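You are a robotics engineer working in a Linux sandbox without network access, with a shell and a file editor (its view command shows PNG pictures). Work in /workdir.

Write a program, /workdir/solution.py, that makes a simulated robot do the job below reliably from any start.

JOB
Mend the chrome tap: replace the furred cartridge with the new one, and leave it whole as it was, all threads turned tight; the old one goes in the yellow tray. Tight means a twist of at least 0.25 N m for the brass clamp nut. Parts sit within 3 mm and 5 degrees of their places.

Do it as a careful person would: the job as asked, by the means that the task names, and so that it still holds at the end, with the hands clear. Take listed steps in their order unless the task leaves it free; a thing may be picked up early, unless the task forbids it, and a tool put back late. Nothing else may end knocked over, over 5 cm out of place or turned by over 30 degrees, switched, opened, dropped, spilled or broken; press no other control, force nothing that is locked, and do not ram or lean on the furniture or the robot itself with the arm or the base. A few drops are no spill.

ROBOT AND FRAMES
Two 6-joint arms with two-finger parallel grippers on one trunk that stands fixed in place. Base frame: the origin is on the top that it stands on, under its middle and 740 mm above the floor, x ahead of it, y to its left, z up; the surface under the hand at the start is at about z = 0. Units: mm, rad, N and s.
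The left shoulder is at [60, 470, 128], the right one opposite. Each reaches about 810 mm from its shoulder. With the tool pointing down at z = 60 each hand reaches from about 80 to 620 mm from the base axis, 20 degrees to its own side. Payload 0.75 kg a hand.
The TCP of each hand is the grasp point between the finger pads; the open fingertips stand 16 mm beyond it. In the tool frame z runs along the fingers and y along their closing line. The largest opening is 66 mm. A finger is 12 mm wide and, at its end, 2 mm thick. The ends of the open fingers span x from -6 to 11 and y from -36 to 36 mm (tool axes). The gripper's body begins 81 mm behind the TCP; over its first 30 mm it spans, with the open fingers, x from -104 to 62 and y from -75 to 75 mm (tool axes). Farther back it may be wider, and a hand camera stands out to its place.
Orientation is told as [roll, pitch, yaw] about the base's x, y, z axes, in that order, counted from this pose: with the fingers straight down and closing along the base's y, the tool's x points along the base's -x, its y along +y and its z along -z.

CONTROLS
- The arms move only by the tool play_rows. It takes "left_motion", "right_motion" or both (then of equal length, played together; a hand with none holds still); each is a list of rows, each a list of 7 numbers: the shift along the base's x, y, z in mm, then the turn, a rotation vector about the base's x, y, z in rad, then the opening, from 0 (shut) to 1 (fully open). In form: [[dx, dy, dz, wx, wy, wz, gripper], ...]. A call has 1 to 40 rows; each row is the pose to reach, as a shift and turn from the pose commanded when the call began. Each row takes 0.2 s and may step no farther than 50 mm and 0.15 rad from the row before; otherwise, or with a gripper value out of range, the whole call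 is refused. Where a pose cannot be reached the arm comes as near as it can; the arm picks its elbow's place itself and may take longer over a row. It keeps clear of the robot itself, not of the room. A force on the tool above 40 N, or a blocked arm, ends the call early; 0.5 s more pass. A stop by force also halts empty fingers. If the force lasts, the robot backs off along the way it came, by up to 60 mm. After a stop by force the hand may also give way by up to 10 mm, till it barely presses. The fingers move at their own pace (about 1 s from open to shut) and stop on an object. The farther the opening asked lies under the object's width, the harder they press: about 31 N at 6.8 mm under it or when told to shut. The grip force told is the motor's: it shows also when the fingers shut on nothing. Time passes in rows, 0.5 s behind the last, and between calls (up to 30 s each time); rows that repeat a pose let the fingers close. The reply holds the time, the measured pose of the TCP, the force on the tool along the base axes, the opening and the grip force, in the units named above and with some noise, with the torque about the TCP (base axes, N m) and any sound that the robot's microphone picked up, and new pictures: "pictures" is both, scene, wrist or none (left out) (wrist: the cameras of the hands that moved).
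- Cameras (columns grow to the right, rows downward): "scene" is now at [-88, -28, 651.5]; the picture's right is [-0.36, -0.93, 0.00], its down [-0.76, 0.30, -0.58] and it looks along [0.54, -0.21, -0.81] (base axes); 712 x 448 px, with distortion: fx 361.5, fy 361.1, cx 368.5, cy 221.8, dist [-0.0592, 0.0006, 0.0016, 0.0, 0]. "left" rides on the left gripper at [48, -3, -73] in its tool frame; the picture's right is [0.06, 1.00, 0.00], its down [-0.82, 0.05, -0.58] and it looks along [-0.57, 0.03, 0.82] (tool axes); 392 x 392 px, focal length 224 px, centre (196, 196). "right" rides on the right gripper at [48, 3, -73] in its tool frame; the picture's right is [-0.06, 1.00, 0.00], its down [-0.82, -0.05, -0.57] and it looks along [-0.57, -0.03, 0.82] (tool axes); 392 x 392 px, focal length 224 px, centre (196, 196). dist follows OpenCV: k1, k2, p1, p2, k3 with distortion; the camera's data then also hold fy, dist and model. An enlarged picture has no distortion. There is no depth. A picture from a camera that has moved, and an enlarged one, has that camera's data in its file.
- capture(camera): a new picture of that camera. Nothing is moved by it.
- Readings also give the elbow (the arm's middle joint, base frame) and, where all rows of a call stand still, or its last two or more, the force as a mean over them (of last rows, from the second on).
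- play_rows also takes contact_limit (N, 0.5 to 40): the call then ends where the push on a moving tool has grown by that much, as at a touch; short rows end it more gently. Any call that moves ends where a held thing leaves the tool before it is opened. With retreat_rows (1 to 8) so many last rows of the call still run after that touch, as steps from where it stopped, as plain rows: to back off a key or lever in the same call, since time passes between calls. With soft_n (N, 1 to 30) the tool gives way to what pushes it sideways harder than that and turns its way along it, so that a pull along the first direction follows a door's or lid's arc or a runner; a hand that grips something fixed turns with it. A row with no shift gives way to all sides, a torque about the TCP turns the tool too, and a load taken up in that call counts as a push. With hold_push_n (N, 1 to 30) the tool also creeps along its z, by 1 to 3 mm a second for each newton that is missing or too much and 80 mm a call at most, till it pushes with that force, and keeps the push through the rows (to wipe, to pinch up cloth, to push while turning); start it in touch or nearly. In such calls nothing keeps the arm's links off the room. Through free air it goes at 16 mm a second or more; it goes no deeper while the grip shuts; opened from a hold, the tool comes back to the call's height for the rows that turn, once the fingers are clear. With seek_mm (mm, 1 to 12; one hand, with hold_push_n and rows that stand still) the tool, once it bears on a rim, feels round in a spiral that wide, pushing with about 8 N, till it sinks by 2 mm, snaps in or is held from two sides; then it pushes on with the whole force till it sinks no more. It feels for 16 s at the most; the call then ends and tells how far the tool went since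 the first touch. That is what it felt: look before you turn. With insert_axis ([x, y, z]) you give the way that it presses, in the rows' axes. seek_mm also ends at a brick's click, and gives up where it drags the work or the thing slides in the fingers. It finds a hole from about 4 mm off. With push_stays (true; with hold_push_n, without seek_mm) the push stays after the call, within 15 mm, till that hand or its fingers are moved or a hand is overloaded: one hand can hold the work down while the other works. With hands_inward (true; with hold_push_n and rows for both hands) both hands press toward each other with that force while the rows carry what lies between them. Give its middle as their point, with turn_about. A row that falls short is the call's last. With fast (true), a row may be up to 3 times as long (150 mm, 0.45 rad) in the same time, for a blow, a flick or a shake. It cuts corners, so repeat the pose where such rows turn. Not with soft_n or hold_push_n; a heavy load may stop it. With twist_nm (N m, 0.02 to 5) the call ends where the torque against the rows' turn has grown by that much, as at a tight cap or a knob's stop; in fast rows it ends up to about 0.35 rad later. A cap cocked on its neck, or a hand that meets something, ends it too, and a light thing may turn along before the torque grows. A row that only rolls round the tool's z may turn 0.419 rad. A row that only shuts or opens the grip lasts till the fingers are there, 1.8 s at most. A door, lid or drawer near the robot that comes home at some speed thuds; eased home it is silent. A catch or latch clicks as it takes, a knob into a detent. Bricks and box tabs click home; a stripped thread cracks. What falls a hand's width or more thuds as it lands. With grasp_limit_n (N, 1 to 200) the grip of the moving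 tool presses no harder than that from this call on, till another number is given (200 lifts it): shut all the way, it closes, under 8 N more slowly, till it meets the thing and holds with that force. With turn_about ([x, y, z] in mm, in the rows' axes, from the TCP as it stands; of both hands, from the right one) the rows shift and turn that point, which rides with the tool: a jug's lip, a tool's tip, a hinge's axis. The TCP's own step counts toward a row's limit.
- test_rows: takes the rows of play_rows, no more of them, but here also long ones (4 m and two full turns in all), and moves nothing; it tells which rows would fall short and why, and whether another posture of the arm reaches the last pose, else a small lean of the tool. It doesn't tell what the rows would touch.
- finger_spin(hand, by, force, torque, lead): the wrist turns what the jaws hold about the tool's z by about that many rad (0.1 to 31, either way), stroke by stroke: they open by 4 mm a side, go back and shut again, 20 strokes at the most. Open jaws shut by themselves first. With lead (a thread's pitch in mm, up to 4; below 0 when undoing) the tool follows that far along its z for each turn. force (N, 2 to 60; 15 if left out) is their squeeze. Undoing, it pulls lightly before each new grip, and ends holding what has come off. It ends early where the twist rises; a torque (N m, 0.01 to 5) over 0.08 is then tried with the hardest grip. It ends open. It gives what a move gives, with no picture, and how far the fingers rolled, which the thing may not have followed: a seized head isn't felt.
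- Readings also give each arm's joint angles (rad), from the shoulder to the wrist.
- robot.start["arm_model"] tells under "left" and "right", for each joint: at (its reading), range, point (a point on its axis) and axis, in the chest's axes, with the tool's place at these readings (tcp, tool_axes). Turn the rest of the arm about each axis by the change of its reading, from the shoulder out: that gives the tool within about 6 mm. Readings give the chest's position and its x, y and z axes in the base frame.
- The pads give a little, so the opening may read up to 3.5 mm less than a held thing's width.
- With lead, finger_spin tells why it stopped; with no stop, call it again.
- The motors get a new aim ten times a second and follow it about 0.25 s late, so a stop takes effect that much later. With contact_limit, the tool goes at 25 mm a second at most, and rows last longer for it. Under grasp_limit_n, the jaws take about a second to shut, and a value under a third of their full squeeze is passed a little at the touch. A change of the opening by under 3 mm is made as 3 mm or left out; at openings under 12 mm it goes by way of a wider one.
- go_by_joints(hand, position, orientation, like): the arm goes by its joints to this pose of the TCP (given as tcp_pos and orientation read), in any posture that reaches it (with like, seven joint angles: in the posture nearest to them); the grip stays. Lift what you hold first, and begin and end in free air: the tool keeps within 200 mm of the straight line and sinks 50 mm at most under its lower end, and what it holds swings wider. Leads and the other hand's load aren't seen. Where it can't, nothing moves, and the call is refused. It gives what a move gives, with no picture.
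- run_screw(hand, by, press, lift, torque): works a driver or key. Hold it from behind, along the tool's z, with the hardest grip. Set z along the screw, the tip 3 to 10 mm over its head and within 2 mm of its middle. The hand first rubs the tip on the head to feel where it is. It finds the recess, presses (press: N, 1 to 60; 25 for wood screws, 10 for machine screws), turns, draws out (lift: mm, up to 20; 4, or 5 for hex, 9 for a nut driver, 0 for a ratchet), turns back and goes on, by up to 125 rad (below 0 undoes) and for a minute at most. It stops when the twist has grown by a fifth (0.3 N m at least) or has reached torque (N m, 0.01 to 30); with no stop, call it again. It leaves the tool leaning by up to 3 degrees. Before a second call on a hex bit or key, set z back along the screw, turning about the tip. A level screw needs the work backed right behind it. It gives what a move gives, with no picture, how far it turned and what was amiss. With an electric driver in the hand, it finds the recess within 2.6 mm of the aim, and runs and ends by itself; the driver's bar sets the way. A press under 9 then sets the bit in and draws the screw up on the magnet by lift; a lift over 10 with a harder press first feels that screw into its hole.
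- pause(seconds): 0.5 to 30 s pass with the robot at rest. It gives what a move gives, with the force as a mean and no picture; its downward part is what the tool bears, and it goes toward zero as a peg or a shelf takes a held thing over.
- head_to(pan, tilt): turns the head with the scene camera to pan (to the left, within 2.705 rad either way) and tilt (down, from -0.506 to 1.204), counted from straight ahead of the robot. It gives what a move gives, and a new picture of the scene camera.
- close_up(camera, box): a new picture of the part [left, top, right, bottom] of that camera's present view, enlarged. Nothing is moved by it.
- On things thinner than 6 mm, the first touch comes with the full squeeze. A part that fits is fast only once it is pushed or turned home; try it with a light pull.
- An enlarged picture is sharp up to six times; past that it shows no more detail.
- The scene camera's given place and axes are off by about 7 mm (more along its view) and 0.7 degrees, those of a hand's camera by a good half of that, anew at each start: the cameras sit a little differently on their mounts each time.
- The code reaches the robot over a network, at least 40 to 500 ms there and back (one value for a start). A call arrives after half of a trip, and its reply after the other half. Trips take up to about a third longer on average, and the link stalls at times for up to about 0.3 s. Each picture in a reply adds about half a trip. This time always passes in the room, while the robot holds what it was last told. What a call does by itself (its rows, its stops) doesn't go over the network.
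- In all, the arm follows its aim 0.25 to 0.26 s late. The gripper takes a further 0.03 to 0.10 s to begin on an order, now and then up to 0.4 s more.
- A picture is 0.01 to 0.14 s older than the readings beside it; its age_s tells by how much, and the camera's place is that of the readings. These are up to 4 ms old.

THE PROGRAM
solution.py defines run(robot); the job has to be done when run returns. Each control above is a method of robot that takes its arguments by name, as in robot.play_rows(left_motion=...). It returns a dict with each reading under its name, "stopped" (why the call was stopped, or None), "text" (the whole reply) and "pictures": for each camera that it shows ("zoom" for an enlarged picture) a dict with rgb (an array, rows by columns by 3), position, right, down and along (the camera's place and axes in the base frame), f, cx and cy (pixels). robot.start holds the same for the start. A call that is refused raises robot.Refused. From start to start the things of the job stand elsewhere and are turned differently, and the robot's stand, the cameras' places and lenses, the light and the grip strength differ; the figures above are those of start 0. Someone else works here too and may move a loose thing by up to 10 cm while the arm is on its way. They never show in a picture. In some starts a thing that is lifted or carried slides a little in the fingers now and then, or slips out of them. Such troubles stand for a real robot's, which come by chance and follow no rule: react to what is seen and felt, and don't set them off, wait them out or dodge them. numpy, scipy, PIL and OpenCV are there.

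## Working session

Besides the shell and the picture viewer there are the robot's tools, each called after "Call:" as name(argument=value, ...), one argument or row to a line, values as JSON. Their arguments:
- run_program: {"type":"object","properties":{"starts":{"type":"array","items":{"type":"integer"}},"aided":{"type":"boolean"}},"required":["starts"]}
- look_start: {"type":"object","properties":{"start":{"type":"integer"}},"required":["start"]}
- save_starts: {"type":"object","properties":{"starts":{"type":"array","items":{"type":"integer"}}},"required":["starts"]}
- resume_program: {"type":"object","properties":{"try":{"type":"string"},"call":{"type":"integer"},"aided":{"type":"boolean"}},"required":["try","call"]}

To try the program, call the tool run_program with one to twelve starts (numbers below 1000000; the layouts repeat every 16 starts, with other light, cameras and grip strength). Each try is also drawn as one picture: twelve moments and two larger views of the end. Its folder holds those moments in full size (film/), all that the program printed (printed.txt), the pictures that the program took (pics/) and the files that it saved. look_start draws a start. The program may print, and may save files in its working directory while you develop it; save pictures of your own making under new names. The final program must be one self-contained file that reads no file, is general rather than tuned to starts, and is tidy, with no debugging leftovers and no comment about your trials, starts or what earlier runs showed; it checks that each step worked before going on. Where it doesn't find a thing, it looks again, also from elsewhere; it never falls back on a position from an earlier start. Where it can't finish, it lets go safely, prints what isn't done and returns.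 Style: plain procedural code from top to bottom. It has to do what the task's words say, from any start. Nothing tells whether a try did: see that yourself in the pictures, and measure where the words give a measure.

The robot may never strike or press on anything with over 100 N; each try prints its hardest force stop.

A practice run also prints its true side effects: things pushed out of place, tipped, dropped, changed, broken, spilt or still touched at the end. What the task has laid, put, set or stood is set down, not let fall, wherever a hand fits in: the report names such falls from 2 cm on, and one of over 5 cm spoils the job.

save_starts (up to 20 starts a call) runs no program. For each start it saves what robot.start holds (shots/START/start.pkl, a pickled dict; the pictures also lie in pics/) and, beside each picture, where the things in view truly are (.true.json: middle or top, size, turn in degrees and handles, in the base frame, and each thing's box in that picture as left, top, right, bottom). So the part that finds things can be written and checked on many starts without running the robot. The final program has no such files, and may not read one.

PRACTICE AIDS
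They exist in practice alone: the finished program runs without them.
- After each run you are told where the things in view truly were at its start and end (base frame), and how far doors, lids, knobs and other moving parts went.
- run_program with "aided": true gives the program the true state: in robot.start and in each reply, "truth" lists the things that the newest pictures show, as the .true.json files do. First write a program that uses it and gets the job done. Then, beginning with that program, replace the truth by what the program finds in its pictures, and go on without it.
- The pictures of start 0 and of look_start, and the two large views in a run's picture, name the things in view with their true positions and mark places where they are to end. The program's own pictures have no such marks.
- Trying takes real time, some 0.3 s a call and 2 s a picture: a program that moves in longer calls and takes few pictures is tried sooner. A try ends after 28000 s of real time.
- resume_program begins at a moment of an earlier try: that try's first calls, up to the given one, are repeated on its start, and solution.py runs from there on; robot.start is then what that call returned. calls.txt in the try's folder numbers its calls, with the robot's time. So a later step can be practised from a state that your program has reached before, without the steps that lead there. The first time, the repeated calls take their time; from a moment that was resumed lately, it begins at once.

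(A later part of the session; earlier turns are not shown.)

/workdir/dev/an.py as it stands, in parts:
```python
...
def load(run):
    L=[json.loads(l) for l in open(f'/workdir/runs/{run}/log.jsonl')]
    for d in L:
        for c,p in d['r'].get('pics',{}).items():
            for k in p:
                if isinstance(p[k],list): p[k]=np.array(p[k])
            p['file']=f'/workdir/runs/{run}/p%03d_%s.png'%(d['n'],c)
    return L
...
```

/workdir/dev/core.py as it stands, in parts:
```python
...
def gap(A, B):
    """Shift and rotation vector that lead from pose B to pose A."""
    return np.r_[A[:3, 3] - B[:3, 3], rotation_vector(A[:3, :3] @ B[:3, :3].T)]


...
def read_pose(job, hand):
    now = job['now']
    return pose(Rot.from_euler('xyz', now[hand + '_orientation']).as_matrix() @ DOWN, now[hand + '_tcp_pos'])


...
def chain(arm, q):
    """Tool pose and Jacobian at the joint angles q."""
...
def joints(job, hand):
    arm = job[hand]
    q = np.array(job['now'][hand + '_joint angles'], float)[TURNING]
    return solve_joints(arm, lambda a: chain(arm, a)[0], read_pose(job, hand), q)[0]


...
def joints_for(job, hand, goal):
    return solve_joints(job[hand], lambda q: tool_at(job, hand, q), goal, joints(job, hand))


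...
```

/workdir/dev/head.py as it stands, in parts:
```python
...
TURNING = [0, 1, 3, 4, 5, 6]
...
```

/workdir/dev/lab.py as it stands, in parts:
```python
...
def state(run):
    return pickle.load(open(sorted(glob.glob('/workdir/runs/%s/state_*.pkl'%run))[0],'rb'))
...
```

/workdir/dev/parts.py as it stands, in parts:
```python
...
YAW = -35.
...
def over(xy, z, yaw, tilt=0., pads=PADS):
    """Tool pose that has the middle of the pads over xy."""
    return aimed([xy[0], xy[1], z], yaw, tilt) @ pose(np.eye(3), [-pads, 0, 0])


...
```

Call:
run_program(
  starts=[1,3,4,6,7,8,10,11,12,13,15,5],
  aided=true,
)

```text
start 1: the program ran to its end; ended at 100 s after 58 calls; force stops 0; side effects: tp lever is still touched; picture: runs/027_start1/film.png
truly, at the start (base frame, mm): new cartridge middle [405.0, -91.0, 49.0], turned 173.0 degrees; chrome shroud middle [390.0, 40.0, 120.0], turned -90.0 degrees; chrome tap lever middle [357.0, 40.0, 152.0], turned -90.0 degrees; yellow tray top [250.0, -175.0, 13.0], turned -90.0 degrees; mixer tap body middle [344.0, 40.0, 62.0], turned -90.0 degrees; yellow tray middle [250.0, -175.0, 24.0], turned -90.0 degrees; plumbing job board middle [350.0, 40.0, 14.0], turned -90.0 degrees; tap leaflet middle [624.0, 48.0, 133.0], turned -90.0 degrees
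truly, at the end (base frame, mm): new cartridge middle [405.0, -91.0, 49.0], turned 173.0 degrees; chrome shroud middle [390.0, 40.0, 120.0], turned -90.0 degrees; chrome tap lever middle [364.0, 33.0, 164.0], turned -86.0 degrees; yellow tray top [250.0, -175.0, 13.0], turned -90.0 degrees; mixer tap body middle [344.0, 40.0, 62.0], turned -90.0 degrees; plumbing job board middle [350.0, 40.0, 14.0], turned -90.0 degrees; tap leaflet middle [624.0, 48.0, 133.0], turned -90.0 degrees; yellow tray middle [250.0, -175.0, 24.0], turned -90.0 degrees
FAILED 57 Trouble('the left hand cannot reach [  7.  -3. 186.]')

start 3: the program ran to its end; ended at 417 s after 276 calls; force stops 0; side effects: tp ring is still touched; picture: runs/027_start3/film.png
truly, at the start (base frame, mm): new cartridge middle [335.0, -122.0, 49.0], turned -19.0 degrees; chrome shroud middle [390.0, 40.0, 120.0], turned -90.0 degrees; chrome tap lever middle [357.0, 40.0, 152.0], turned -90.0 degrees; yellow tray top [250.0, -175.0, 13.0], turned -90.0 degrees; yellow tray middle [250.0, -175.0, 24.0], turned -90.0 degrees; mixer tap body middle [344.0, 40.0, 62.0], turned -90.0 degrees; plumbing job board middle [350.0, 40.0, 14.0], turned -90.0 degrees; tap leaflet middle [620.0, 40.0, 133.0], turned -90.0 degrees
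truly, at the end (base frame, mm): new cartridge middle [391.0, 39.0, 118.0], turned -89.0 degrees; red thrust ring middle [391.0, 40.0, 169.0], turned -50.0 degrees; brass clamp nut middle [339.0, 191.0, 23.0], turned -119.0 degrees; chrome shroud middle [389.0, 274.0, 28.0], turned -90.0 degrees; chrome tap lever middle [260.0, 277.0, 22.0], turned -91.0 degrees; furred cartridge middle [247.0, -180.0, 26.0], turned 21.0 degrees; yellow tray top [250.0, -175.0, 13.0], turned -90.0 degrees; mixer tap body middle [344.0, 40.0, 62.0], turned -90.0 degrees; plumbing job board middle [350.0, 40.0, 14.0], turned -90.0 degrees; tap leaflet middle [620.0, 40.0, 133.0], turned -90.0 degrees; yellow tray middle [250.0, -175.0, 24.0], turned -90.0 degrees
FAILED 275 Trouble('the left hand cannot reach [  5.  -3. 181.]')

start 4: the program ran to its end; ended at 742 s after 415 calls; force stops 0; side effects: none; picture: runs/027_start4/film.png
truly, at the start (base frame, mm): new cartridge middle [456.0, -102.0, 49.0], turned -109.0 degrees; chrome shroud middle [390.0, 40.0, 120.0], turned -90.0 degrees; chrome tap lever middle [357.0, 40.0, 152.0], turned -90.0 degrees; yellow tray top [250.0, -175.0, 13.0], turned -90.0 degrees; yellow tray middle [250.0, -175.0, 24.0], turned -90.0 degrees; mixer tap body middle [344.0, 40.0, 62.0], turned -90.0 degrees; plumbing job board middle [350.0, 40.0, 14.0], turned -90.0 degrees; tap leaflet middle [620.0, 40.0, 133.0], turned -90.0 degrees
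truly, at the end (base frame, mm): new cartridge middle [390.0, 40.0, 118.0], turned -92.0 degrees; chrome shroud middle [390.0, 40.0, 120.0], turned -92.0 degrees; chrome tap lever middle [357.0, 40.0, 152.0], turned -90.0 degrees; furred cartridge middle [252.0, -183.0, 26.0], turned 21.0 degrees; yellow tray top [250.0, -175.0, 13.0], turned -90.0 degrees; mixer tap body middle [344.0, 40.0, 62.0], turned -90.0 degrees; plumbing job board middle [350.0, 40.0, 14.0], turned -90.0 degrees; tap leaflet middle [620.0, 40.0, 133.0], turned -90.0 degrees; yellow tray middle [250.0, -175.0, 24.0], turned -90.0 degrees
FAILED 414 Trouble('the left hand cannot reach [ -3.   8. 206.]')

start 6: the program ran to its end; ended at 104 s after 62 calls; force stops 0; side effects: tp lever is still touched; picture: runs/027_start6/film.png
truly, at the start (base frame, mm): new cartridge middle [453.0, -109.0, 49.0], turned -140.0 degrees; chrome shroud middle [390.0, 40.0, 120.0], turned -90.0 degrees; chrome tap lever middle [357.0, 40.0, 152.0], turned -90.0 degrees; yellow tray top [250.0, -175.0, 13.0], turned -90.0 degrees; yellow tray middle [250.0, -175.0, 24.0], turned -90.0 degrees; mixer tap body middle [344.0, 40.0, 62.0], turned -90.0 degrees; plumbing job board middle [350.0, 40.0, 14.0], turned -90.0 degrees; tap leaflet middle [620.0, 40.0, 133.0], turned -90.0 degrees
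truly, at the end (base frame, mm): new cartridge middle [453.0, -109.0, 49.0], turned -140.0 degrees; chrome shroud middle [390.0, 40.0, 120.0], turned -90.0 degrees; chrome tap lever middle [353.0, 44.0, 174.0], turned -90.0 degrees; yellow tray top [250.0, -175.0, 13.0], turned -90.0 degrees; mixer tap body middle [344.0, 40.0, 62.0], turned -90.0 degrees; plumbing job board middle [350.0, 40.0, 14.0], turned -90.0 degrees; tap leaflet middle [620.0, 40.0, 133.0], turned -90.0 degrees; yellow tray middle [250.0, -175.0, 24.0], turned -90.0 degrees
FAILED 61 Trouble('the left hand cannot reach [  4.  -2. 185.]')

start 7: the program ran to its end; ended at 112 s after 59 calls; force stops 0; side effects: tp lever is still touched; picture: runs/027_start7/film.png
truly, at the start (base frame, mm): new cartridge middle [358.0, -104.0, 49.0], turned -118.0 degrees; chrome shroud middle [390.0, 40.0, 120.0], turned -90.0 degrees; chrome tap lever middle [357.0, 40.0, 152.0], turned -90.0 degrees; yellow tray top [250.0, -175.0, 13.0], turned -90.0 degrees; yellow tray middle [250.0, -175.0, 24.0], turned -90.0 degrees; mixer tap body middle [344.0, 40.0, 62.0], turned -90.0 degrees; plumbing job board middle [350.0, 40.0, 14.0], turned -90.0 degrees; tap leaflet middle [620.0, 40.0, 133.0], turned -90.0 degrees
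truly, at the end (base frame, mm): new cartridge middle [358.0, -104.0, 49.0], turned -118.0 degrees; chrome shroud middle [390.0, 41.0, 120.0], turned -90.0 degrees; chrome tap lever middle [354.0, 44.0, 169.0], turned -89.0 degrees; yellow tray top [250.0, -175.0, 13.0], turned -90.0 degrees; mixer tap body middle [344.0, 41.0, 62.0], turned -90.0 degrees; plumbing job board middle [350.0, 40.0, 14.0], turned -90.0 degrees; tap leaflet middle [620.0, 40.0, 133.0], turned -90.0 degrees; yellow tray middle [250.0, -175.0, 24.0], turned -90.0 degrees
FAILED 58 Trouble('the left hand cannot reach [  3.  -2. 191.]')

start 8: the program ran to its end; ended at 630 s after 417 calls; force stops 0; side effects: tp lever is still touched; picture: runs/027_start8/film.png
truly, at the start (base frame, mm): new cartridge middle [364.0, -189.0, 49.0], turned -81.0 degrees; chrome shroud middle [390.0, 40.0, 120.0], turned -90.0 degrees; chrome tap lever middle [357.0, 40.0, 152.0], turned -90.0 degrees; yellow tray top [250.0, -175.0, 13.0], turned -90.0 degrees; yellow tray middle [250.0, -175.0, 24.0], turned -90.0 degrees; mixer tap body middle [344.0, 40.0, 62.0], turned -90.0 degrees; plumbing job board middle [350.0, 40.0, 14.0], turned -90.0 degrees; tap leaflet middle [625.0, 46.0, 133.0], turned -90.0 degrees
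truly, at the end (base frame, mm): chrome shroud middle [391.0, 39.0, 120.0], turned -91.0 degrees; chrome tap lever middle [361.0, 41.0, 176.0], turned -90.0 degrees; furred cartridge middle [253.0, -179.0, 26.0], turned 19.0 degrees; yellow tray top [250.0, -175.0, 13.0], turned -90.0 degrees; mixer tap body middle [345.0, 39.0, 62.0], turned -90.0 degrees; plumbing job board middle [350.0, 40.0, 14.0], turned -90.0 degrees; tap leaflet middle [625.0, 46.0, 133.0], turned -90.0 degrees; yellow tray middle [250.0, -175.0, 24.0], turned -90.0 degrees
FAILED 416 Trouble('the left hand cannot reach [  3.  -5. 188.]')

start 10: the program ran to its end; ended at 99 s after 59 calls; force stops 0; side effects: tp lever is still touched; picture: runs/027_start10/film.png
truly, at the start (base frame, mm): new cartridge middle [364.0, -102.0, 49.0], turned 15.0 degrees; chrome shroud middle [390.0, 40.0, 120.0], turned -90.0 degrees; chrome tap lever middle [357.0, 40.0, 152.0], turned -90.0 degrees; yellow tray top [250.0, -175.0, 13.0], turned -90.0 degrees; yellow tray middle [250.0, -175.0, 24.0], turned -90.0 degrees; mixer tap body middle [344.0, 40.0, 62.0], turned -90.0 degrees; plumbing job board middle [350.0, 40.0, 14.0], turned -90.0 degrees; tap leaflet middle [620.0, 40.0, 133.0], turned -90.0 degrees
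truly, at the end (base frame, mm): new cartridge middle [364.0, -102.0, 49.0], turned 15.0 degrees; chrome shroud middle [388.0, 41.0, 120.0], turned -90.0 degrees; chrome tap lever middle [355.0, 42.0, 152.0], turned -90.0 degrees; yellow tray top [250.0, -175.0, 13.0], turned -90.0 degrees; mixer tap body middle [342.0, 42.0, 62.0], turned -90.0 degrees; plumbing job board middle [350.0, 40.0, 14.0], turned -90.0 degrees; tap leaflet middle [620.0, 40.0, 133.0], turned -90.0 degrees; yellow tray middle [250.0, -175.0, 24.0], turned -90.0 degrees
FAILED 58 Trouble('the left hand cannot reach [  2.  -2. 187.]')

start 11: the program ran to its end; ended at 125 s after 80 calls; force stops 0; side effects: tp shroud is still touched; picture: runs/027_start11/film.png
truly, at the start (base frame, mm): new cartridge middle [486.0, -128.0, 49.0], turned -165.0 degrees; chrome shroud middle [390.0, 40.0, 120.0], turned -90.0 degrees; chrome tap lever middle [357.0, 40.0, 152.0], turned -90.0 degrees; yellow tray top [250.0, -175.0, 13.0], turned -90.0 degrees; yellow tray middle [250.0, -175.0, 24.0], turned -90.0 degrees; mixer tap body middle [344.0, 40.0, 62.0], turned -90.0 degrees; plumbing job board middle [350.0, 40.0, 14.0], turned -90.0 degrees; tap leaflet middle [620.0, 40.0, 133.0], turned -90.0 degrees
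truly, at the end (base frame, mm): new cartridge middle [486.0, -128.0, 49.0], turned -165.0 degrees; brass clamp nut middle [390.0, 40.0, 119.0], turned -90.0 degrees; chrome shroud middle [385.0, 42.0, 188.0], turned -90.0 degrees; chrome tap lever middle [263.0, 277.0, 22.0], turned -91.0 degrees; furred cartridge middle [390.0, 40.0, 118.0], turned -90.0 degrees; yellow tray top [250.0, -175.0, 13.0], turned -90.0 degrees; mixer tap body middle [344.0, 40.0, 62.0], turned -90.0 degrees; plumbing job board middle [350.0, 40.0, 14.0], turned -90.0 degrees; yellow tray middle [250.0, -175.0, 24.0], turned -90.0 degrees; tap leaflet middle [620.0, 40.0, 133.0], turned -90.0 degrees
FAILED 79 Trouble('the left hand cannot reach [  9.  -6. 201.]')

start 12: the program ran to its end; ended at 649 s after 408 calls; force stops 0; side effects: none; picture: runs/027_start12/film.png
truly, at the start (base frame, mm): new cartridge middle [358.0, -132.0, 49.0], turned -4.0 degrees; chrome shroud middle [290.0, 40.0, 120.0], turned -90.0 degrees; chrome tap lever middle [257.0, 40.0, 152.0], turned -90.0 degrees; yellow tray top [150.0, -175.0, 13.0], turned -90.0 degrees; mixer tap body middle [244.0, 40.0, 62.0], turned -90.0 degrees; plumbing job board middle [250.0, 40.0, 14.0], turned -90.0 degrees; tap leaflet middle [524.0, 37.0, 133.0], turned -91.0 degrees; yellow tray middle [150.0, -175.0, 24.0], turned -90.0 degrees
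truly, at the end (base frame, mm): new cartridge middle [290.0, 41.0, 118.0], turned 91.0 degrees; chrome shroud middle [290.0, 41.0, 120.0], turned -88.0 degrees; chrome tap lever middle [257.0, 40.0, 152.0], turned -89.0 degrees; furred cartridge middle [141.0, -185.0, 25.0], turned -162.0 degrees; yellow tray top [150.0, -175.0, 13.0], turned -90.0 degrees; yellow tray middle [150.0, -175.0, 24.0], turned -90.0 degrees; mixer tap body middle [244.0, 41.0, 62.0], turned -90.0 degrees; plumbing job board middle [250.0, 40.0, 14.0], turned -90.0 degrees
done

start 13: the program ran to its end; ended at 87 s after 46 calls; force stops 0; side effects: none; picture: runs/027_start13/film.png
truly, at the start (base frame, mm): new cartridge middle [477.0, -98.0, 49.0], turned -63.0 degrees; chrome shroud middle [390.0, 40.0, 120.0], turned -90.0 degrees; chrome tap lever middle [357.0, 40.0, 152.0], turned -90.0 degrees; yellow tray top [250.0, -175.0, 13.0], turned -90.0 degrees; yellow tray middle [250.0, -175.0, 24.0], turned -90.0 degrees; mixer tap body middle [344.0, 40.0, 62.0], turned -90.0 degrees; plumbing job board middle [350.0, 40.0, 14.0], turned -90.0 degrees; tap leaflet middle [621.0, 49.0, 133.0], turned -90.0 degrees
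truly, at the end (base frame, mm): new cartridge middle [477.0, -98.0, 49.0], turned -63.0 degrees; chrome shroud middle [390.0, 40.0, 120.0], turned -90.0 degrees; chrome tap lever middle [357.0, 40.0, 152.0], turned -90.0 degrees; yellow tray top [250.0, -175.0, 13.0], turned -90.0 degrees; mixer tap body middle [344.0, 40.0, 62.0], turned -90.0 degrees; plumbing job board middle [350.0, 40.0, 14.0], turned -90.0 degrees; yellow tray middle [250.0, -175.0, 24.0], turned -90.0 degrees; tap leaflet middle [621.0, 49.0, 133.0], turned -90.0 degrees
FAILED 45 Trouble('the left hand cannot reach [  3.  -2. 190.]')

start 15: the program ran to its end; ended at 11 s after 7 calls; force stops 0; side effects: none; picture: runs/027_start15/film.png
truly, at the start (base frame, mm): new cartridge middle [367.0, -124.0, 49.0], turned -20.0 degrees; chrome shroud middle [390.0, 40.0, 120.0], turned -90.0 degrees; chrome tap lever middle [357.0, 40.0, 152.0], turned -90.0 degrees; yellow tray top [250.0, -175.0, 13.0], turned -90.0 degrees; yellow tray middle [250.0, -175.0, 24.0], turned -90.0 degrees; mixer tap body middle [344.0, 40.0, 62.0], turned -90.0 degrees; plumbing job board middle [350.0, 40.0, 14.0], turned -90.0 degrees; green work shorts middle [111.0, 795.0, 33.0], its own corners (two of the hem, then the upper outer ends) [[59.0, 803.0, 1.0], [64.0, 686.0, 1.0], [172.0, 672.0, 3.0], [199.0, 821.0, 3.0]], the middle of its top edge [128.0, 716.0, 1.0], 18% lying open; tap leaflet middle [623.0, 23.0, 133.0], turned -90.0 degrees
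truly, at the end (base frame, mm): new cartridge middle [367.0, -124.0, 49.0], turned -20.0 degrees; chrome shroud middle [390.0, 40.0, 120.0], turned -90.0 degrees; chrome tap lever middle [357.0, 40.0, 152.0], turned -90.0 degrees; yellow tray top [250.0, -175.0, 13.0], turned -90.0 degrees; yellow tray middle [250.0, -175.0, 24.0], turned -90.0 degrees; mixer tap body middle [344.0, 40.0, 62.0], turned -90.0 degrees; plumbing job board middle [350.0, 40.0, 14.0], turned -90.0 degrees
FAILED 6 Trouble('the tap was not found')

start 5: the program ran to its end; ended at 584 s after 433 calls; force stops 0; side effects: none; picture: runs/027_start5/film.png
truly, at the start (base frame, mm): new cartridge middle [370.0, -169.0, 49.0], turned -136.0 degrees; chrome shroud middle [290.0, -10.0, 120.0], turned -90.0 degrees; chrome tap lever middle [257.0, -10.0, 152.0], turned -90.0 degrees; yellow tray top [150.0, -225.0, 13.0], turned -90.0 degrees; mixer tap body middle [244.0, -10.0, 62.0], turned -90.0 degrees; yellow tray middle [150.0, -225.0, 24.0], turned -90.0 degrees; plumbing job board middle [250.0, -10.0, 14.0], turned -90.0 degrees; tap leaflet middle [520.0, -10.0, 133.0], turned -90.0 degrees
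truly, at the end (base frame, mm): new cartridge middle [290.0, -9.0, 118.0], turned -89.0 degrees; chrome shroud middle [290.0, -9.0, 120.0], turned -91.0 degrees; chrome tap lever middle [159.0, 224.0, 22.0], turned -90.0 degrees; furred cartridge middle [145.0, -238.0, 26.0], turned -158.0 degrees; yellow tray top [150.0, -225.0, 13.0], turned -90.0 degrees; plumbing job board middle [250.0, -10.0, 14.0], turned -90.0 degrees; mixer tap body middle [244.0, -9.0, 62.0], turned -90.0 degrees; yellow tray middle [150.0, -225.0, 24.0], turned -90.0 degrees; tap leaflet middle [520.0, -10.0, 133.0], turned -90.0 degrees
FAILED 432 Trouble('the fingers do not get hold of the lever')
```

```bash
cd /workdir/runs; for s in 1 6 7 10 13; do echo "--- $s"; grep -v Traceback 027_start$s/dev.txt | cut -c1-220 | head -30; done
```

```text
--- 1
9 fingers [-3.738  2.019 -3.759 -0.007  0.011 -0.004] 0.94
25 calibration left 0.56 8
31 fingers [ 2.446 -5.122  3.298 -0.002  0.006  0.008] 0.94
43 calibration right 0.53 6
44 == strip lever
47   fit lever (4, 4, 0) [  1.3  -0.3 165. ] lean [-0.  0.] seen 0.89 | T  [357, 40, 152] y-90 t0
52 grip lever p [  4.2  -4.1 163.6] o [ -0.1  -0.8 -35.1] F [8.4, -12.4, 7.7] Tz -0.02 w 46.9 q6 0.28
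53 !! heard: pop
54 !! heard: pop
55 !! heard: snap
57   fit lever (10, 2, 10) [ -2.1   5.5 183.9] lean [ 1.4 -3.6] seen 0.56 | T  [363, 34, 164] y-86 t36
57   fit lever (12, 2, 14) [ -2.6   6.2 186.5] lean [-19.   11.2] seen 0.70 | T  [363, 34, 164] y-86 t36
57   fit lever (12, 2, 14) [  0.3   4.2 183.5] lean [ 5.1 -8.1] seen 0.53 | T  [363, 34, 164] y-86 t36
57   fit lever (12, 2, 14) [ -2.6   5.8 185.5] lean [-22.4  11.3] seen 0.79 | T  [363, 34, 164] y-86 t36
57   fit lever (12, 2, 14) [ -3.3   5.8 182. ] lean [ 12.5 -10.8] seen 0.46 | T  [363, 34, 164] y-86 t36
57   held [10.3  0.4 -4.7] yaw 7.2
57  name, P)
    ~~~~~~~~^^^^^^^^^^^^^^
  File "solution.py", line 992, in take_off
    approach(job, 'left', above @ inv(job['left']['held']))
    ~~~~~~~~^^^^^^^^^^^^^^^^^^^^^^^^^^^^^^^^^^^^^^^^^^^^^^^
  File "solution.py", line 694, in approach
    go(job, hand, moved(goal, [0, 0, rest * (1 - 1 / np.ceil(abs(rest) / step))]), 7)
    ~~^^^^^^^^^^^^^^^^^^^^^^^^^^^^^^^^^^^^^^^^^^^^^^^^^^^^^^^^^^^^^^^^^^^^^^^^^^^^^^^
  File "solution.py", line 396, in go
    raise Trouble('the %s hand cannot reach %s' % (hand, on_way[:3, 3].round()))
<run_path>.Trouble: the left hand cannot reach [  7.  -3. 186.]

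--- 6
9 fingers [ 2.142  1.389  4.874 -0.002  0.006 -0.007] 0.93
25 calibration left 0.57 8
31 fingers [ 1.886 -2.878  7.868 -0.003 -0.003  0.001] 0.91
43 calibration right 0.39 6
44 == strip lever
47   fit lever (4, 4, 0) [  1.1  -0.6 165. ] lean [-0. -0.] seen 0.85 | T  [357, 40, 152] y-90 t0
55 grip lever p [  4.9  -3.2 157.9] o [  0.1   0.2 -35.1] F [10.2, -12.9, 9.4] Tz 0.03 w 46.9 q6 0.30
56 !! heard: pop
59 !! left hand out of reach, approached as far as the arm can: row 1 (row 1: the arm is stretched; short by 4.0 mm 
61   fit lever (10, 2, 10) [ -2.9   4.1 188.4] lean [0.1 0.1] seen 0.90 | T  [353, 44, 174] y-90 t0
61   held [ 6.5  0.3 -6.7] yaw 1.2
61  name, P)
    ~~~~~~~~^^^^^^^^^^^^^^
  File "solution.py", line 992, in take_off
    approach(job, 'left', above @ inv(job['left']['held']))
    ~~~~~~~~^^^^^^^^^^^^^^^^^^^^^^^^^^^^^^^^^^^^^^^^^^^^^^^
  File "solution.py", line 694, in approach
    go(job, hand, moved(goal, [0, 0, rest * (1 - 1 / np.ceil(abs(rest) / step))]), 7)
    ~~^^^^^^^^^^^^^^^^^^^^^^^^^^^^^^^^^^^^^^^^^^^^^^^^^^^^^^^^^^^^^^^^^^^^^^^^^^^^^^^
  File "solution.py", line 396, in go
    raise Trouble('the %s hand cannot reach %s' % (hand, on_way[:3, 3].round()))
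<run_path>.Trouble: the left hand cannot reach [  4.  -2. 185.]

--- 7
9 fingers [ 1.004 -0.342 -1.785  0.004 -0.007 -0.003] 0.96
25 calibration left 0.4 8
31 fingers [ 0.763 -4.149 -0.242 -0.01  -0.004  0.003] 0.97
43 calibration right 0.45 6
44 == strip lever
47   fit lever (4, 4, 0) [  1.1  -0.1 165. ] lean [-0. -0.] seen 0.88 | T  [357, 40, 152] y-90 t0
54 grip lever p [  4.5  -2.8 160.2] o [  0.2  -0.1 -35.1] F [-5.6, 7.4, 0.5] Tz 0.08 w 46.9 q6 0.31
58 !! heard: pop
58  name, P)
    ~~~~~~~~^^^^^^^^^^^^^^
  File "solution.py", line 992, in take_off
    approach(job, 'left', above @ inv(job['left']['held']))
    ~~~~~~~~^^^^^^^^^^^^^^^^^^^^^^^^^^^^^^^^^^^^^^^^^^^^^^^
  File "solution.py", line 694, in approach
    go(job, hand, moved(goal, [0, 0, rest * (1 - 1 / np.ceil(abs(rest) / step))]), 7)
    ~~^^^^^^^^^^^^^^^^^^^^^^^^^^^^^^^^^^^^^^^^^^^^^^^^^^^^^^^^^^^^^^^^^^^^^^^^^^^^^^^
  File "solution.py", line 396, in go
    raise Trouble('the %s hand cannot reach %s' % (hand, on_way[:3, 3].round()))
<run_path>.Trouble: the left hand cannot reach [  3.  -2. 191.]

--- 10
9 fingers [-1.094 -2.961 -1.984 -0.    -0.005 -0.   ] 0.95
25 calibration left 0.46 8
31 fingers [-2.824 -0.791  5.804 -0.003 -0.003 -0.003] 0.91
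43 calibration right 0.33 6
44 == strip lever
47   fit lever (4, 4, 0) [  1.1   0.  165. ] lean [-0. -0.] seen 0.86 | T  [357, 40, 152] y-90 t0
52 grip lever p [  3.4  -2.7 161.1] o [ -0.   -0.  -34.8] F [8.6, -12.9, -0.1] Tz 0.03 w 47.2 q6 0.27
58   fit lever (10, 2, 10) [  1.   -0.1 165.4] lean [-0.   1.2] seen 0.92 | T  [355, 41, 152] y-90 t0
58   held [ 1.9  0.2 11.1] yaw -1.2
58  name, P)
    ~~~~~~~~^^^^^^^^^^^^^^
  File "solution.py", line 992, in take_off
    approach(job, 'left', above @ inv(job['left']['held']))
    ~~~~~~~~^^^^^^^^^^^^^^^^^^^^^^^^^^^^^^^^^^^^^^^^^^^^^^^
  File "solution.py", line 694, in approach
    go(job, hand, moved(goal, [0, 0, rest * (1 - 1 / np.ceil(abs(rest) / step))]), 7)
    ~~^^^^^^^^^^^^^^^^^^^^^^^^^^^^^^^^^^^^^^^^^^^^^^^^^^^^^^^^^^^^^^^^^^^^^^^^^^^^^^^
  File "solution.py", line 396, in go
    raise Trouble('the %s hand cannot reach %s' % (hand, on_way[:3, 3].round()))
<run_path>.Trouble: the left hand cannot reach [  2.  -2. 187.]

--- 13
9 fingers [ 4.794 -1.802  0.768 -0.004 -0.002  0.   ] 0.96
25 calibration left 0.51 8
31 fingers [-2.187 -1.647 -0.417  0.003  0.002  0.004] 0.97
43 calibration right 0.37 6
44 == strip lever
45 line 1282, in run
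    for name in ('lever','shroud','nut','ring'): strip(job,name)
                                                 ~~~~~^^^^^^^^^^
  File "solution.py", line 1251, in g
    r=f(*a,**k)
  File "solution.py", line 1019, in strip
    come_over_tap(job)
    ~~~~~~~~~~~~~^^^^^
  File "solution.py", line 800, in come_over_tap
    go(job, 'left', above, 20, rest=1)
    ~~^^^^^^^^^^^^^^^^^^^^^^^^^^^^^^^^
  File "solution.py", line 396, in go
    raise Trouble('the %s hand cannot reach %s' % (hand, on_way[:3, 3].round()))
<run_path>.Trouble: the left hand cannot reach [  3.  -2. 190.]
```

```bash
cd /workdir/dev; cat an.py; grep -n "def solve_joints" -A14 old/*.py | head -50; cat > t35.py <<'E'
from lab import *
for s in (13,7,1,6,10,11,4,8,3):
    run='027_start%d'%s;L=load(run);job=state(run)
    job['now']=[d for d in L if 'clock' in d['r']][-1]['r']
    out=[]
    for z in (160,170,180,185,190,195,200,205,210):
        q,sh=joints_for(job,'left',over([1,0],z,YAW));out.append('%.1f(%.2f)'%(sh,q[2]))
    print(s,out,job['left']['errors'][:15].round(2))
print(job['left']['range'])
E
python3 t35.py
```

```text
import json, numpy as np, cv2
from scipy.spatial.transform import Rotation as Rot
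np.set_printoptions(precision=3,suppress=True,linewidth=200)
R0=np.diag([-1.,1.,-1.])
def load(run):
    L=[json.loads(l) for l in open(f'/workdir/runs/{run}/log.jsonl')]
    for d in L:
        for c,p in d['r'].get('pics',{}).items():
            for k in p:
                if isinstance(p[k],list): p[k]=np.array(p[k])
            p['file']=f'/workdir/runs/{run}/p%03d_%s.png'%(d['n'],c)
    return L
def rgb(p):
    p['rgb']=cv2.imread(p['file'])[:,:,::-1].copy(); return p
def rot(r,h='left'): return Rot.from_euler('xyz',r[h+'_orientation']).as_matrix()@R0
IDX=[0,1,3,4,5,6]
class Arm:
    def __init__(s,st,h='left'):
        m=st['arm_model'][h];c=np.array(st['chest position'])
        s.at=np.array(m['at'])[IDX];s.pt=np.array(m['point'])[IDX]+c;s.ax=np.array(m['axis'])[IDX];s.ax/=np.linalg.norm(s.ax,axis=1)[:,None]
        s.tcp=np.array(m['tcp'])+c;s.R=Rot.from_matrix(np.array(m['tool_axes']).T).as_matrix()
    def fk(s,q):
        R=np.eye(3);t=np.zeros(3);P=[];A=[]
        for j in range(6):
            P.append(R@s.pt[j]+t);A.append(R@s.ax[j])
            Q=Rot.from_rotvec(s.ax[j]*(q[j]-s.at[j])).as_matrix()
            t=t+R@(s.pt[j]-Q@s.pt[j]);R=R@Q
        p=R@s.tcp+t
        J=np.array([np.r_[np.cross(a,p-o),a] for a,o in zip(A,P)]).T
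        return p,R@s.R,J
    def ik(s,p,R,q):
        q=np.array(q,float)
        for _ in range(30):
            a,B,J=s.fk(q);e=np.r_[p-a,Rot.from_matrix(R@B.T).as_rotvec()*200];J=J.copy();J[3:]*=200
            q+=np.linalg.solve(J.T@J+1e-2*np.eye(6),J.T@e)
            if np.abs(e).max()<1e-4:break
        return q
old/core.py:58:def solve_joints(arm, forward, goal, q):
old/core.py-59-    """Joint angles near q at which forward gives the goal, and how many mm are left over."""
old/core.py-60-    weight = np.repeat([1., 200.], 3)
old/core.py-61-    for _ in range(40):
old/core.py-62-        miss = gap(goal, forward(q)) * weight
old/core.py-63-        if np.abs(miss).max() < .01:
old/core.py-64-            break
old/core.py-65-        J = chain(arm, q)[1] * weight[:, None]
old/core.py-66-        step = np.linalg.solve(J.T @ J + 4 * np.eye(6), J.T @ miss)
old/core.py-67-        q = np.clip(q + step / max(1, np.abs(step).max() / .4), *arm['range'].T)
old/core.py-68-    return q, np.linalg.norm(miss)
old/core.py-69-
old/core.py-70-
old/core.py-71-def joints(job, hand):
old/core.py-72-    arm = job[hand]
13 ['0.0(0.55)', '0.0(0.46)', '0.0(0.30)', '1.3(0.07)', '33.3(0.25)', '7.1(0.03)', '7.8(0.03)', '11.2(0.48)', '16.0(0.03)'] [ 0.    0.01 -0.01  0.01 -0.01 -0.05 -0.   -0.01 -0.01  0.    0.01 -0.   -4.25  4.25 -0.86]
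7 ['0.0(0.66)', '0.0(0.60)', '0.0(0.53)', '0.0(0.48)', '0.0(0.43)', '0.0(0.35)', '0.1(0.20)', '2.4(0.17)', '54.5(0.25)'] [-0.01  0.    0.01 -0.04  0.02 -0.01  0.   -0.   -0.01 -0.01  0.    0.    6.91 -3.24  0.86]
1 ['0.0(0.53)', '0.0(0.44)', '0.0(0.29)', '1.4(0.08)', '46.9(0.23)', '9.6(0.34)', '13.7(0.43)', '18.7(0.20)', '14.1(0.43)'] [ -0.01  -0.     0.01   0.04  -0.02   0.02   0.    -0.    -0.01  -0.    -0.     0.     3.5  -13.71   0.04]
6 ['0.0(0.63)', '0.0(0.56)', '0.0(0.48)', '0.0(0.43)', '0.0(0.35)', '0.0(0.20)', '2.2(0.23)', '62.3(0.21)', '6.9(0.03)'] [ 0.01  0.    0.02 -0.03 -0.    0.    0.   -0.   -0.02  0.    0.    0.    4.22 -4.63  1.81]
10 ['0.0(0.58)', '0.0(0.50)', '0.0(0.39)', '0.0(0.30)', '1.3(0.08)', '48.7(0.22)', '7.0(0.03)', '14.4(0.18)', '11.8(0.45)'] [-0.02  0.    0.    0.01 -0.01  0.04 -0.   -0.   -0.01  0.   -0.01  0.   -2.72 15.35 -0.81]
11 ['0.0(0.72)', '0.0(0.67)', '0.0(0.61)', '0.0(0.57)', '0.0(0.53)', '0.0(0.49)', '0.0(0.44)', '0.0(0.36)', '0.0(0.22)'] [ 0.03 -0.    0.02 -0.08  0.04 -0.   -0.    0.   -0.02  0.01 -0.   -0.   -5.52  2.33  0.23]
4 ['87.8(0.03)', '97.2(0.03)', '25.8(0.03)', '2.2(0.03)', '0.1(0.20)', '0.9(0.30)', '56.0(0.24)', '8.5(0.37)', '3.4(0.03)'] [-0.01  0.    0.02  0.05 -0.01  0.03 -0.   -0.   -0.01  0.   -0.    0.   -1.3   6.07  3.07]
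8 ['0.0(0.64)', '0.0(0.58)', '0.0(0.51)', '0.0(0.46)', '0.0(0.40)', '0.0(0.31)', '0.9(0.21)', '2.4(0.11)', '6.2(0.03)'] [-0.01 -0.01  0.02 -0.01  0.02  0.03  0.    0.   -0.02  0.02  0.01 -0.   -4.5   7.59  2.2 ]
3 ['0.0(0.62)', '0.0(0.55)', '0.0(0.46)', '0.0(0.39)', '0.0(0.30)', '1.4(0.12)', '25.0(0.24)', '9.9(0.34)', '9.2(0.47)'] [-0.   -0.    0.01  0.02  0.03 -0.02 -0.   -0.   -0.01 -0.01 -0.01  0.    1.97 -2.16 -0.45]
[[-3.054  3.054]
 [-1.815  1.222]
 [ 0.035  3.107]
 [-3.054  3.054]
 [-1.833  2.199]
 [-3.054  3.054]]
```

```bash
cd /workdir/dev; cat > t35.py <<'E'
from lab import *
for s in (4,8,12):
    run='027_start%d'%s;L=load(run);job=state(run)
    for h in ('left','right'):
        G=[];Q=[]
        for d in L:
            if 'clock' not in d['r']: continue
            job['now']=d['r'];q=np.array(d['r'][h+'_joint angles'])[TURNING]
            G.append(gap(read_pose(job,h),chain(job[h],q)[0]));Q.append(joints(job,h)-q)
        G=np.array(G);Q=np.array(Q)
        print(s,h,G.mean(0),G.std(0)*[1,1,1,1e3,1e3,1e3],np.abs(G).max(0),'dq',np.abs(Q).max(0),np.median(np.abs(Q),0)*1e3)
E
python3 t35.py; cd ../runs; for s in 4 5 12; do echo "--- $s"; grep -v Traceback 027_start$s/dev.txt | cut -c1-170 | grep -v "^[0-9]* roll\|grip nut" | head -150 > /tmp/d$s.txt; wc /tmp/d$s.txt; done; cat /tmp/d4.txt
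```

```text
4 left [-0.262  0.103  0.014  0.    -0.     0.   ] [0.269 0.269 0.32  1.022 0.919 1.032] [1.136 0.866 0.981 0.003 0.004 0.003] dq [0.002 0.02  0.038 0.002 0.019 0.004] [0.54  1.378 2.159 0.474 1.249 0.633]
4 right [-0.246  0.223  0.066 -0.    -0.     0.001] [0.16  0.287 0.233 1.089 0.736 0.707] [0.84  0.598 1.03  0.003 0.003 0.002] dq [0.003 0.002 0.004 0.003 0.004 0.004] [1.52  0.621 0.64  0.628 0.541 1.062]
8 left [-0.043  0.113  0.223 -0.    -0.     0.   ] [0.274 0.275 0.322 1.015 0.936 1.117] [0.9   0.781 0.97  0.003 0.003 0.003] dq [0.002 0.01  0.018 0.003 0.009 0.003] [0.413 0.789 1.019 0.48  0.849 0.758]
8 right [-0.043  0.25   0.316  0.    -0.    -0.   ] [0.229 0.197 0.251 0.877 0.976 0.931] [0.733 0.84  1.059 0.004 0.003 0.003] dq [0.002 0.002 0.004 0.003 0.003 0.005] [1.013 0.459 1.429 0.41  0.86  0.639]
12 left [ 0.017 -0.01   0.101 -0.    -0.     0.   ] [0.283 0.236 0.319 1.071 1.01  0.946] [0.935 0.688 0.963 0.003 0.003 0.004] dq [0.002 0.003 0.004 0.002 0.003 0.003] [0.557 0.701 0.738 0.689 0.744 0.734]
12 right [ 0.031 -0.125  0.091 -0.    -0.001  0.   ] [0.22  0.154 0.223 0.812 0.733 1.113] [0.773 0.664 1.295 0.003 0.003 0.003] dq [0.002 0.002 0.004 0.003 0.003 0.003] [0.31  0.257 0.299 0.706 0.445 0.94 ]
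--- 4
  150  2188 10072 /tmp/d4.txt
--- 5
  150  2188 10055 /tmp/d5.txt
--- 12
 150 2127 9754 /tmp/d12.txt
9 fingers [-0.794 -1.447 -7.166 -0.     0.009 -0.002] 0.99
25 calibration left 0.43 8
31 fingers [-0.428  0.266 -4.198 -0.002  0.002 -0.002] 0.98
43 calibration right 0.3 6
44 == strip lever
47   fit lever (4, 4, 0) [  1.3  -0.3 165. ] lean [-0. -0.] seen 0.89 | T  [357, 40, 152] y-90 t0
54 grip lever p [  3.8  -2.6 159. ] o [  0.    0.2 -34.5] F [-5.0, 7.2, -0.1] Tz -0.03 w 47.1 q6 0.28
55 !! heard: pop
56   fit lever (10, 2, 10) [  0.8  -1.3 193.1] lean [-0.8  1.5] seen 0.92 | T  [357, 39, 179] y-90 t2
56   held [ 4.   0.3 -6.4] yaw 0.2
57 == set_down lever
61   fit lever (10, 2, 10) [-96.4 237.7  50.5] lean [-0.2 -0.3] seen 0.90 | T  [261, 278, 35] y-91 t1
61   held [ 4.   0.3 -6.4] yaw -0.0
62 push 6  p [-93.1 235.5  29.5] o [  0.8   2.  -35.7] F [0.9, -1.6, 6.7] Tz 0.0 w 47.1 q6 0.05
65 == strip shroud
68   fit shroud (4, 4, 0) [  1.   -0.1 139. ] lean [0. 0.] seen 0.76 | T  [390, 40, 120] y-90 t0
74 grip shroud p [  3.   -2.2 123.3] o [ -0.    0.2 -35. ] F [12.2, -18.9, 1.4] Tz 0.04 w 48.6 q6 0.27
75 !! heard: pop
80   fit shroud (10, 2, 10) [  2.2   0.2 205.5] lean [0.  0.2] seen 0.90 | T  [391, 40, 186] y-90 t0
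80   held [  2.6   0.1 -16.5] yaw -34.8
81 == set_down shroud
85   fit shroud (10, 2, 10) [ -3.1 236.5  62.6] lean [0.  0.2] seen 0.88 | T  [387, 277, 44] y-90 t0
85   held [  2.5   0.1 -16.4] yaw -35.1
86 push 6  p [ -1.7 235.7  30. ] o [ -0.    0.3 -34.9] F [-0.4, -0.5, 12.9] Tz 0.11 w 48.6 q6 -0.10
89 == strip nut
92   fit nut (4, 4, 0) [  1.   -0.1 133. ] lean [ 0. -0.] seen 0.90 | T  [390, 40, 119] y-90 t0
123   fit nut (10, 2, 10) [  0.1   0.3 151. ] lean [0.2 0. ] seen 0.95 | T  [389, 40, 138] y18 t0
123   held [ 0.  -0.1 -6.2] yaw 98.1
128   fit nut (10, 2, 10) [  1.3  -0.2 197. ] lean [ 0.2 -0.2] seen 0.95 | T  [390, 40, 183] y18 t0
128   held [ 0.  -0.1 -6.2] yaw 98.1
129 == set_down nut
134   fit nut (10, 2, 10) [-51.7 153.5  53.8] lean [-0.  -0.1] seen 0.99 | T  [338, 193, 40] y-115 t0
134   held [ 0.1 -0.1 -6.4] yaw -35.1
135 push 6  p [-51.4 153.2  29.6] o [ -0.1   0.  -35.3] F [-0.2, -0.2, 11.0] Tz 0.02 w 40.4 q6 0.13
138 == strip ring
141   fit ring (4, 4, 0) [  0.8   0.  129. ] lean [0. 0.] seen 0.80 | T  [390, 40, 125] y-50 t0
151 grip ring p [  4.5  -1.7 133.1] o [  0.1   0.  -35.1] F [13.9, -19.2, 3.5] Tz 0.05 w 30.1 q6 0.27
155   fit ring (10, 2, 10) [  2.1   0.2 179.5] lean [-0.5  0.4] seen 0.97 | T  [391, 41, 175] y-51 t0
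155   held [3.5 0.1 3.1] yaw -35.2
156 == set_down ring
160   fit ring (10, 2, 10) [ 35.  145.5  34.1] lean [ 0.8 -0.2] seen 0.97 | T  [425, 186, 29] y-51 t1
160   held [3.7 0.1 2.9] yaw -35.1
161 push 6  p [ 38.4 143.1  25.3] o [ -0.    0.9 -35.1] F [-0.4, 1.2, 5.0] Tz 0.02 w 30.1 q6 0.02
166   spots tray [[-146.0, -230.0], [-64.0, 130.0]]
166   fit tray (35, 35, 0) [-138.4 -217.    39. ] lean [0. 0.] seen 0.69 | T  [250, -175, 24] y-90 t0
166   fit tray (35, 35, 0) [-35.  125.3  39. ] lean [ 0. -0.] seen 0.43 | T  [250, -175, 24] y-90 t0
166 == take_old
169   fit stem (5, 5, 5) [  0.2  -0.2 145.7] lean [0. 0.] seen 0.92 | T new [456, -102, 49] y-109 t0 fur [390, 40, 118] y-90 t0
175 grip cartridge p [  2.6   2.5 140.1] o [  0.2 -34.9  57.7] F [-0.9, -4.2, 3.2] Tz -0.01 w 16.3 q6 -0.06
182   fit cartridge (10, 2, 10) [  1.1  -0.2 198.1] lean [-0.5 -1.4] seen 0.88 | T new [456, -102, 49] y-109 t0 fur [391, 41, 173] y-90 t1
182   held [ 1.1 -0.2 -5. ] yaw 58.0
183 == lay_in_tray
186   fit cartridge (10, 2, 10) [-144.4 -202.3  127.2] lean [-17.9  48.4] seen 0.92 | T new [456, -102, 49] y-109 t0 fur [252, -183, 118] y-12 t65
186   held [ 1.5 -0.1 -6. ] yaw 110.9
187   fit tray (20, 20, 0) [-139.1 -216.6   39. ] lean [0. 0.] seen 0.56 | T  [250, -175, 24] y-90 t0
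190 push 4  p [-145.2 -203.7   41.5] o [ -0.1  32.2 110.1] F [-0.3, 0.7, 7.0] Tz -0.14 w 16.3 q6 -0.61
192 == find right cartridge
195   spots cartridge [[58.0, -142.0]]
198   fit cartridge (30, 30, 0) [  66.8 -143.3   74.5] lean [0. 0.] seen 0.94 | T new [456, -102, 49] y-109 t0 fur [252, -183, 26] y21 t90
198   tint 0.74
198   yaw 44
200   fit cartridge (10, 10, 0) [  66.9 -143.3   74.5] lean [-0.  0.] seen 0.90 | T new [456, -102, 49] y-109 t0 fur [252, -183, 26] y21 t90
200   tint 0.77
205 grip cartridge p [  68.9 -141.7   72.1] o [ -0.1 -28.   43.6] F [-0.8, -1.3, 4.1] Tz 0.04 w 16.3 q6 -0.06
207   fit cartridge (10, 2, 10) [  66.5 -144.3  122.3] lean [0.9 0. ] seen 0.94 | T new [456, -103, 96] y-109 t1 fur [252, -183, 26] y21 t90
207   held [ 1.4 -0.3 -4.1] yaw 43.7
207 == put_in
210   fit cartridge (10, 2, 10) [  1.5  -2.4 189.8] lean [-0.2  0.4] seen 0.90 | T new [391, 39, 162] y-95 t1 fur [252, -183, 26] y21 t90
210   held [ 1.5 -0.1 -4.3] yaw 57.8
210   fit socket (5, 5, 5) [  1.2  -0.6 115.1] lean [-0.  0.] seen 0.74 | T  [344, 40, 62] y-90 t0
213   fit cartridge (10, 2, 10) [  1.8   0.  179.4] lean [-0.   0.2] seen 0.93 | T new [391, 41, 153] y-95 t0 fur [252, -183, 26] y21 t90
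213   held [ 1.4 -0.2 -4. ] yaw 57.7
214 push 8  p [  2.5   2.8 143. ] o [ -0.2 -28.5  57.8] F [1.4, 2.0, 10.9] Tz 0.05 w 16.3 q6 -0.05
215   fit cartridge (10, 2, 10) [  0.8  -0.5 145.8] lean [ 0.4 -0.8] seen 0.74 | T new [390, 41, 119] y-95 t0 fur [252, -183, 26] y21 t90
215   held [ 1.5 -0.3 -4.5] yaw 57.7
221 == turn_home
225   fit stem (4, 4, 3) [  0.1   1.3 149.8] lean [1.5 0.2] seen 0.85 | T new [390, 41, 118] y-92 t0 fur [252, -182, 26] y21 t90
225   stem yaw 0.3
235 push 5  p [  0.2  -0.1 145.2] o [ -0.2  -0.1 -35.1] F [-9.6, 13.7, -0.5] Tz -0.03 w 16.5 q6 0.27
241   fit stem (4, 4, 3) [  1.1  -0.  143.1] lean [ 0.5 -0.5] seen 0.85 | T new [390, 40, 118] y-92 t0 fur [252, -183, 26] y21 t90
241   stem yaw -3.0
242 == refit ring
242 == find left ring
245   fit ring (30, 30, 0) [ 37.1 145.6  18. ] lean [-0.  0.] seen 1.00 | T  [426, 187, 14] y-50 t0
245   tint 0.73
245   yaw -35
247   fit ring (10, 10, 0) [ 37.1 145.7  18. ] lean [-0.  0.] seen 1.00 | T  [426, 187, 14] y-50 t0
247   tint 0.73
252 grip ring p [ 38.6 142.1  25.6] o [ -0.1   0.2 -34.8] F [0.8, -2.2, 9.1] Tz 0.09 w 30.0 q6 0.03
254   fit ring (10, 2, 10) [ 36.8 146.5  66.1] lean [ 0.8 -0.3] seen 0.98 | T  [425, 187, 61] y-50 t1
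254   held [3.6 0.1 6.9] yaw -35.1
254 == put_on ring
258   fit ring (10, 2, 10) [  1.6  -0.8 180.5] lean [-0.8  0.2] seen 0.97 | T  [390, 40, 176] y-49 t0
258   held [3.4 0.  7.4] yaw -34.7
262   fit ring (10, 2, 10) [  0.5   2.7 181.8] lean [-0.5  0.1] seen 0.96 | T  [389, 43, 177] y-50 t0
262   held [3.5 0.1 7.3] yaw -35.0
265   fit ring (10, 2, 10) [  0.8  -1.  172.4] lean [ 0.2 -0. ] seen 0.94 | T  [390, 39, 168] y-50 t1
265   held [3.5 0.1 7.3] yaw -35.0
266 push 8  p [  4.6  -2.6 136.1] o [ -0.4   0.7 -34.5] F [10.1, -12.9, 11.5] Tz 0.03 w 30.0 q6 0.28
267   fit ring (10, 2, 10) [  1.5  -0.4 129.2] lean [ 0.6 -0.1] seen 0.81 | T  [391, 40, 125] y-49 t1
267   held [3.6 0.1 6.9] yaw -34.6
273   fit ring (2, 2, 8) [  1.1  -0.6 128.7] lean [ 0. -0.] seen 0.86 | T  [390, 40, 125] y-49 t0
274 == refit nut
274 == find left nut
277   fit nut (30, 30, 0) [-51.  153.5  36. ] lean [ 0. -0.] seen 1.00 | T  [338, 193, 23] y-115 t0
277   tint 0.79
277   yaw -20
279   fit nut (10, 10, 0) [-51.1 153.4  36. ] lean [ 0. -0.] seen 1.00 | T  [338, 193, 23] y-115 t0
279   tint 0.83
286   fit nut (10, 2, 10) [-51.1 154.4  85.9] lean [ 0.1 -0.3] seen 0.99 | T  [338, 194, 73] y-116 t1
286   held [-0.2  0.1 -7.7] yaw -20.0
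286 == put_on nut
290   fit nut (10, 2, 10) [ -0.2  -2.4 193. ] lean [ 1.  -0.9] seen 0.98 | T  [388, 38, 179] y-131 t1
290   held [-0.2  0.1 -7.8] yaw -35.1
295   fit nut (10, 2, 10) [  0.4  -0.1 174.5] lean [-0.2  0.8] seen 0.96 | T  [389, 40, 161] y-131 t1
295   held [-0.3  0.1 -7.8] yaw -35.0
296 push 8  p [  0.5  -0.  129.8] o [ -0.7  -1.5 -34.7] F [8.3, -12.9, 10.0] Tz 0.08 w 40.9 q6 0.28
297   fit nut (10, 2, 10) [  1.2  -0.4 137.2] lean [-0.2  0.3] seen 0.83 | T  [390, 40, 124] y-131 t0
297   held [-0.8 -0.1 -7.5] yaw -34.7
297 == tighten
303 push 4  p [  1.3  -0.8 131.2] o [-0.3  0.1 98.4] F [8.0, -10.8, 13.0] Tz -0.02 w 40.0 q6 2.60
332 !! stopped in row 32 (left hand): the torque grew by the amount asked; the commanded pose is now the measured one
337 !! stopped in row 4 (left hand): the torque grew by the amount asked; the commanded pose is now the measured one
343   fit nut (2, 2, 8) [  1.4  -0.3 131.4] lean [-0. -0.] seen 0.91 | T  [390, 40, 119] y-117 t0
344 == refit shroud
344 == find left shroud
347   fit shroud (30, 30, 0) [ -1.8 236.1  47. ] lean [ 0. -0.] seen 0.96 | T  [387, 277, 28] y-90 t0
347   tint 0.71
347   yaw -35
349   fit shroud (10, 10, 0) [ -1.8 236.3  47. ] lean [ 0. -0.] seen 0.93 | T  [387, 277, 28] y-90 t0
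349   tint 0.67
353 grip shroud p [  1.6 233.9  31.2] o [ -0.1  -0.2 -35.2] F [4.1, -1.8, 7.9] Tz 0.02 w 48.6 q6 -0.10
355   fit shroud (10, 2, 10) [ -1.4 236.1  97. ] lean [0.2 0.2] seen 0.91 | T  [387, 277, 78] y-90 t0
355   held [  4.    0.1 -15.1] yaw -35.0
355 == put_on shroud
359   fit shroud (10, 2, 10) [ -1.4   0.3 207.6] lean [ 0.4 -0.4] seen 0.87 | T  [388, 41, 188] y-90 t0
359   held [  4.1   0.1 -15.2] yaw -34.7
364   fit shroud (10, 2, 10) [  1.2   0.8 182.1] lean [-0.8  0.8] seen 0.90 | T  [390, 41, 163] y-90 t1
364   held [  4.    0.  -14.9] yaw -35.0
365 push 8  p [  4.3  -2.1 125. ] o [ -0.9  -2.2 -34.9] F [7.5, -14.8, 10.0] Tz 0.01 w 48.6 q6 0.27
366   fit shroud (10, 2, 10) [  2.7  -1.4 139. ] lean [ 0.4 -2.1] seen 0.67 | T  [390, 41, 121] y-90 t1
366   fit shroud (12, 2, 14) [  1.7   0.6 139.1] lean [-1.4  1.9] seen 0.74 | T  [390, 41, 121] y-90 t1
366   fit shroud (12, 2, 14) [  3.   -1.  139.2] lean [ 1.8 -1.6] seen 0.70 | T  [390, 41, 121] y-90 t1
366   fit shroud (12, 2, 14) [  4.1  -1.9 134.1] lean [-10.    5.5] seen 0.57 | T  [390, 41, 121] y-90 t1
366   fit shroud (12, 2, 14) [ 11.   -7.1 135.8] lean [10.4 -9. ] seen 0.69 | T  [390, 41, 121] y-90 t1
366   held [  2.8   0.3 -14.3] yaw -34.9
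372   fit shroud (2, 2, 8) [  1.4   0.1 139.8] lean [0. 0.] seen 0.77 | T  [390, 40, 121] y-92 t0
372 == press_home shroud
377 !! heard: snap
377 push 24  p [  2.4  -2.  155.7] o [ -1.2  -3.9 -34.6] F [2.0, -3.9, 30.4] Tz 0.12 w 29.8 q6 0.28
```

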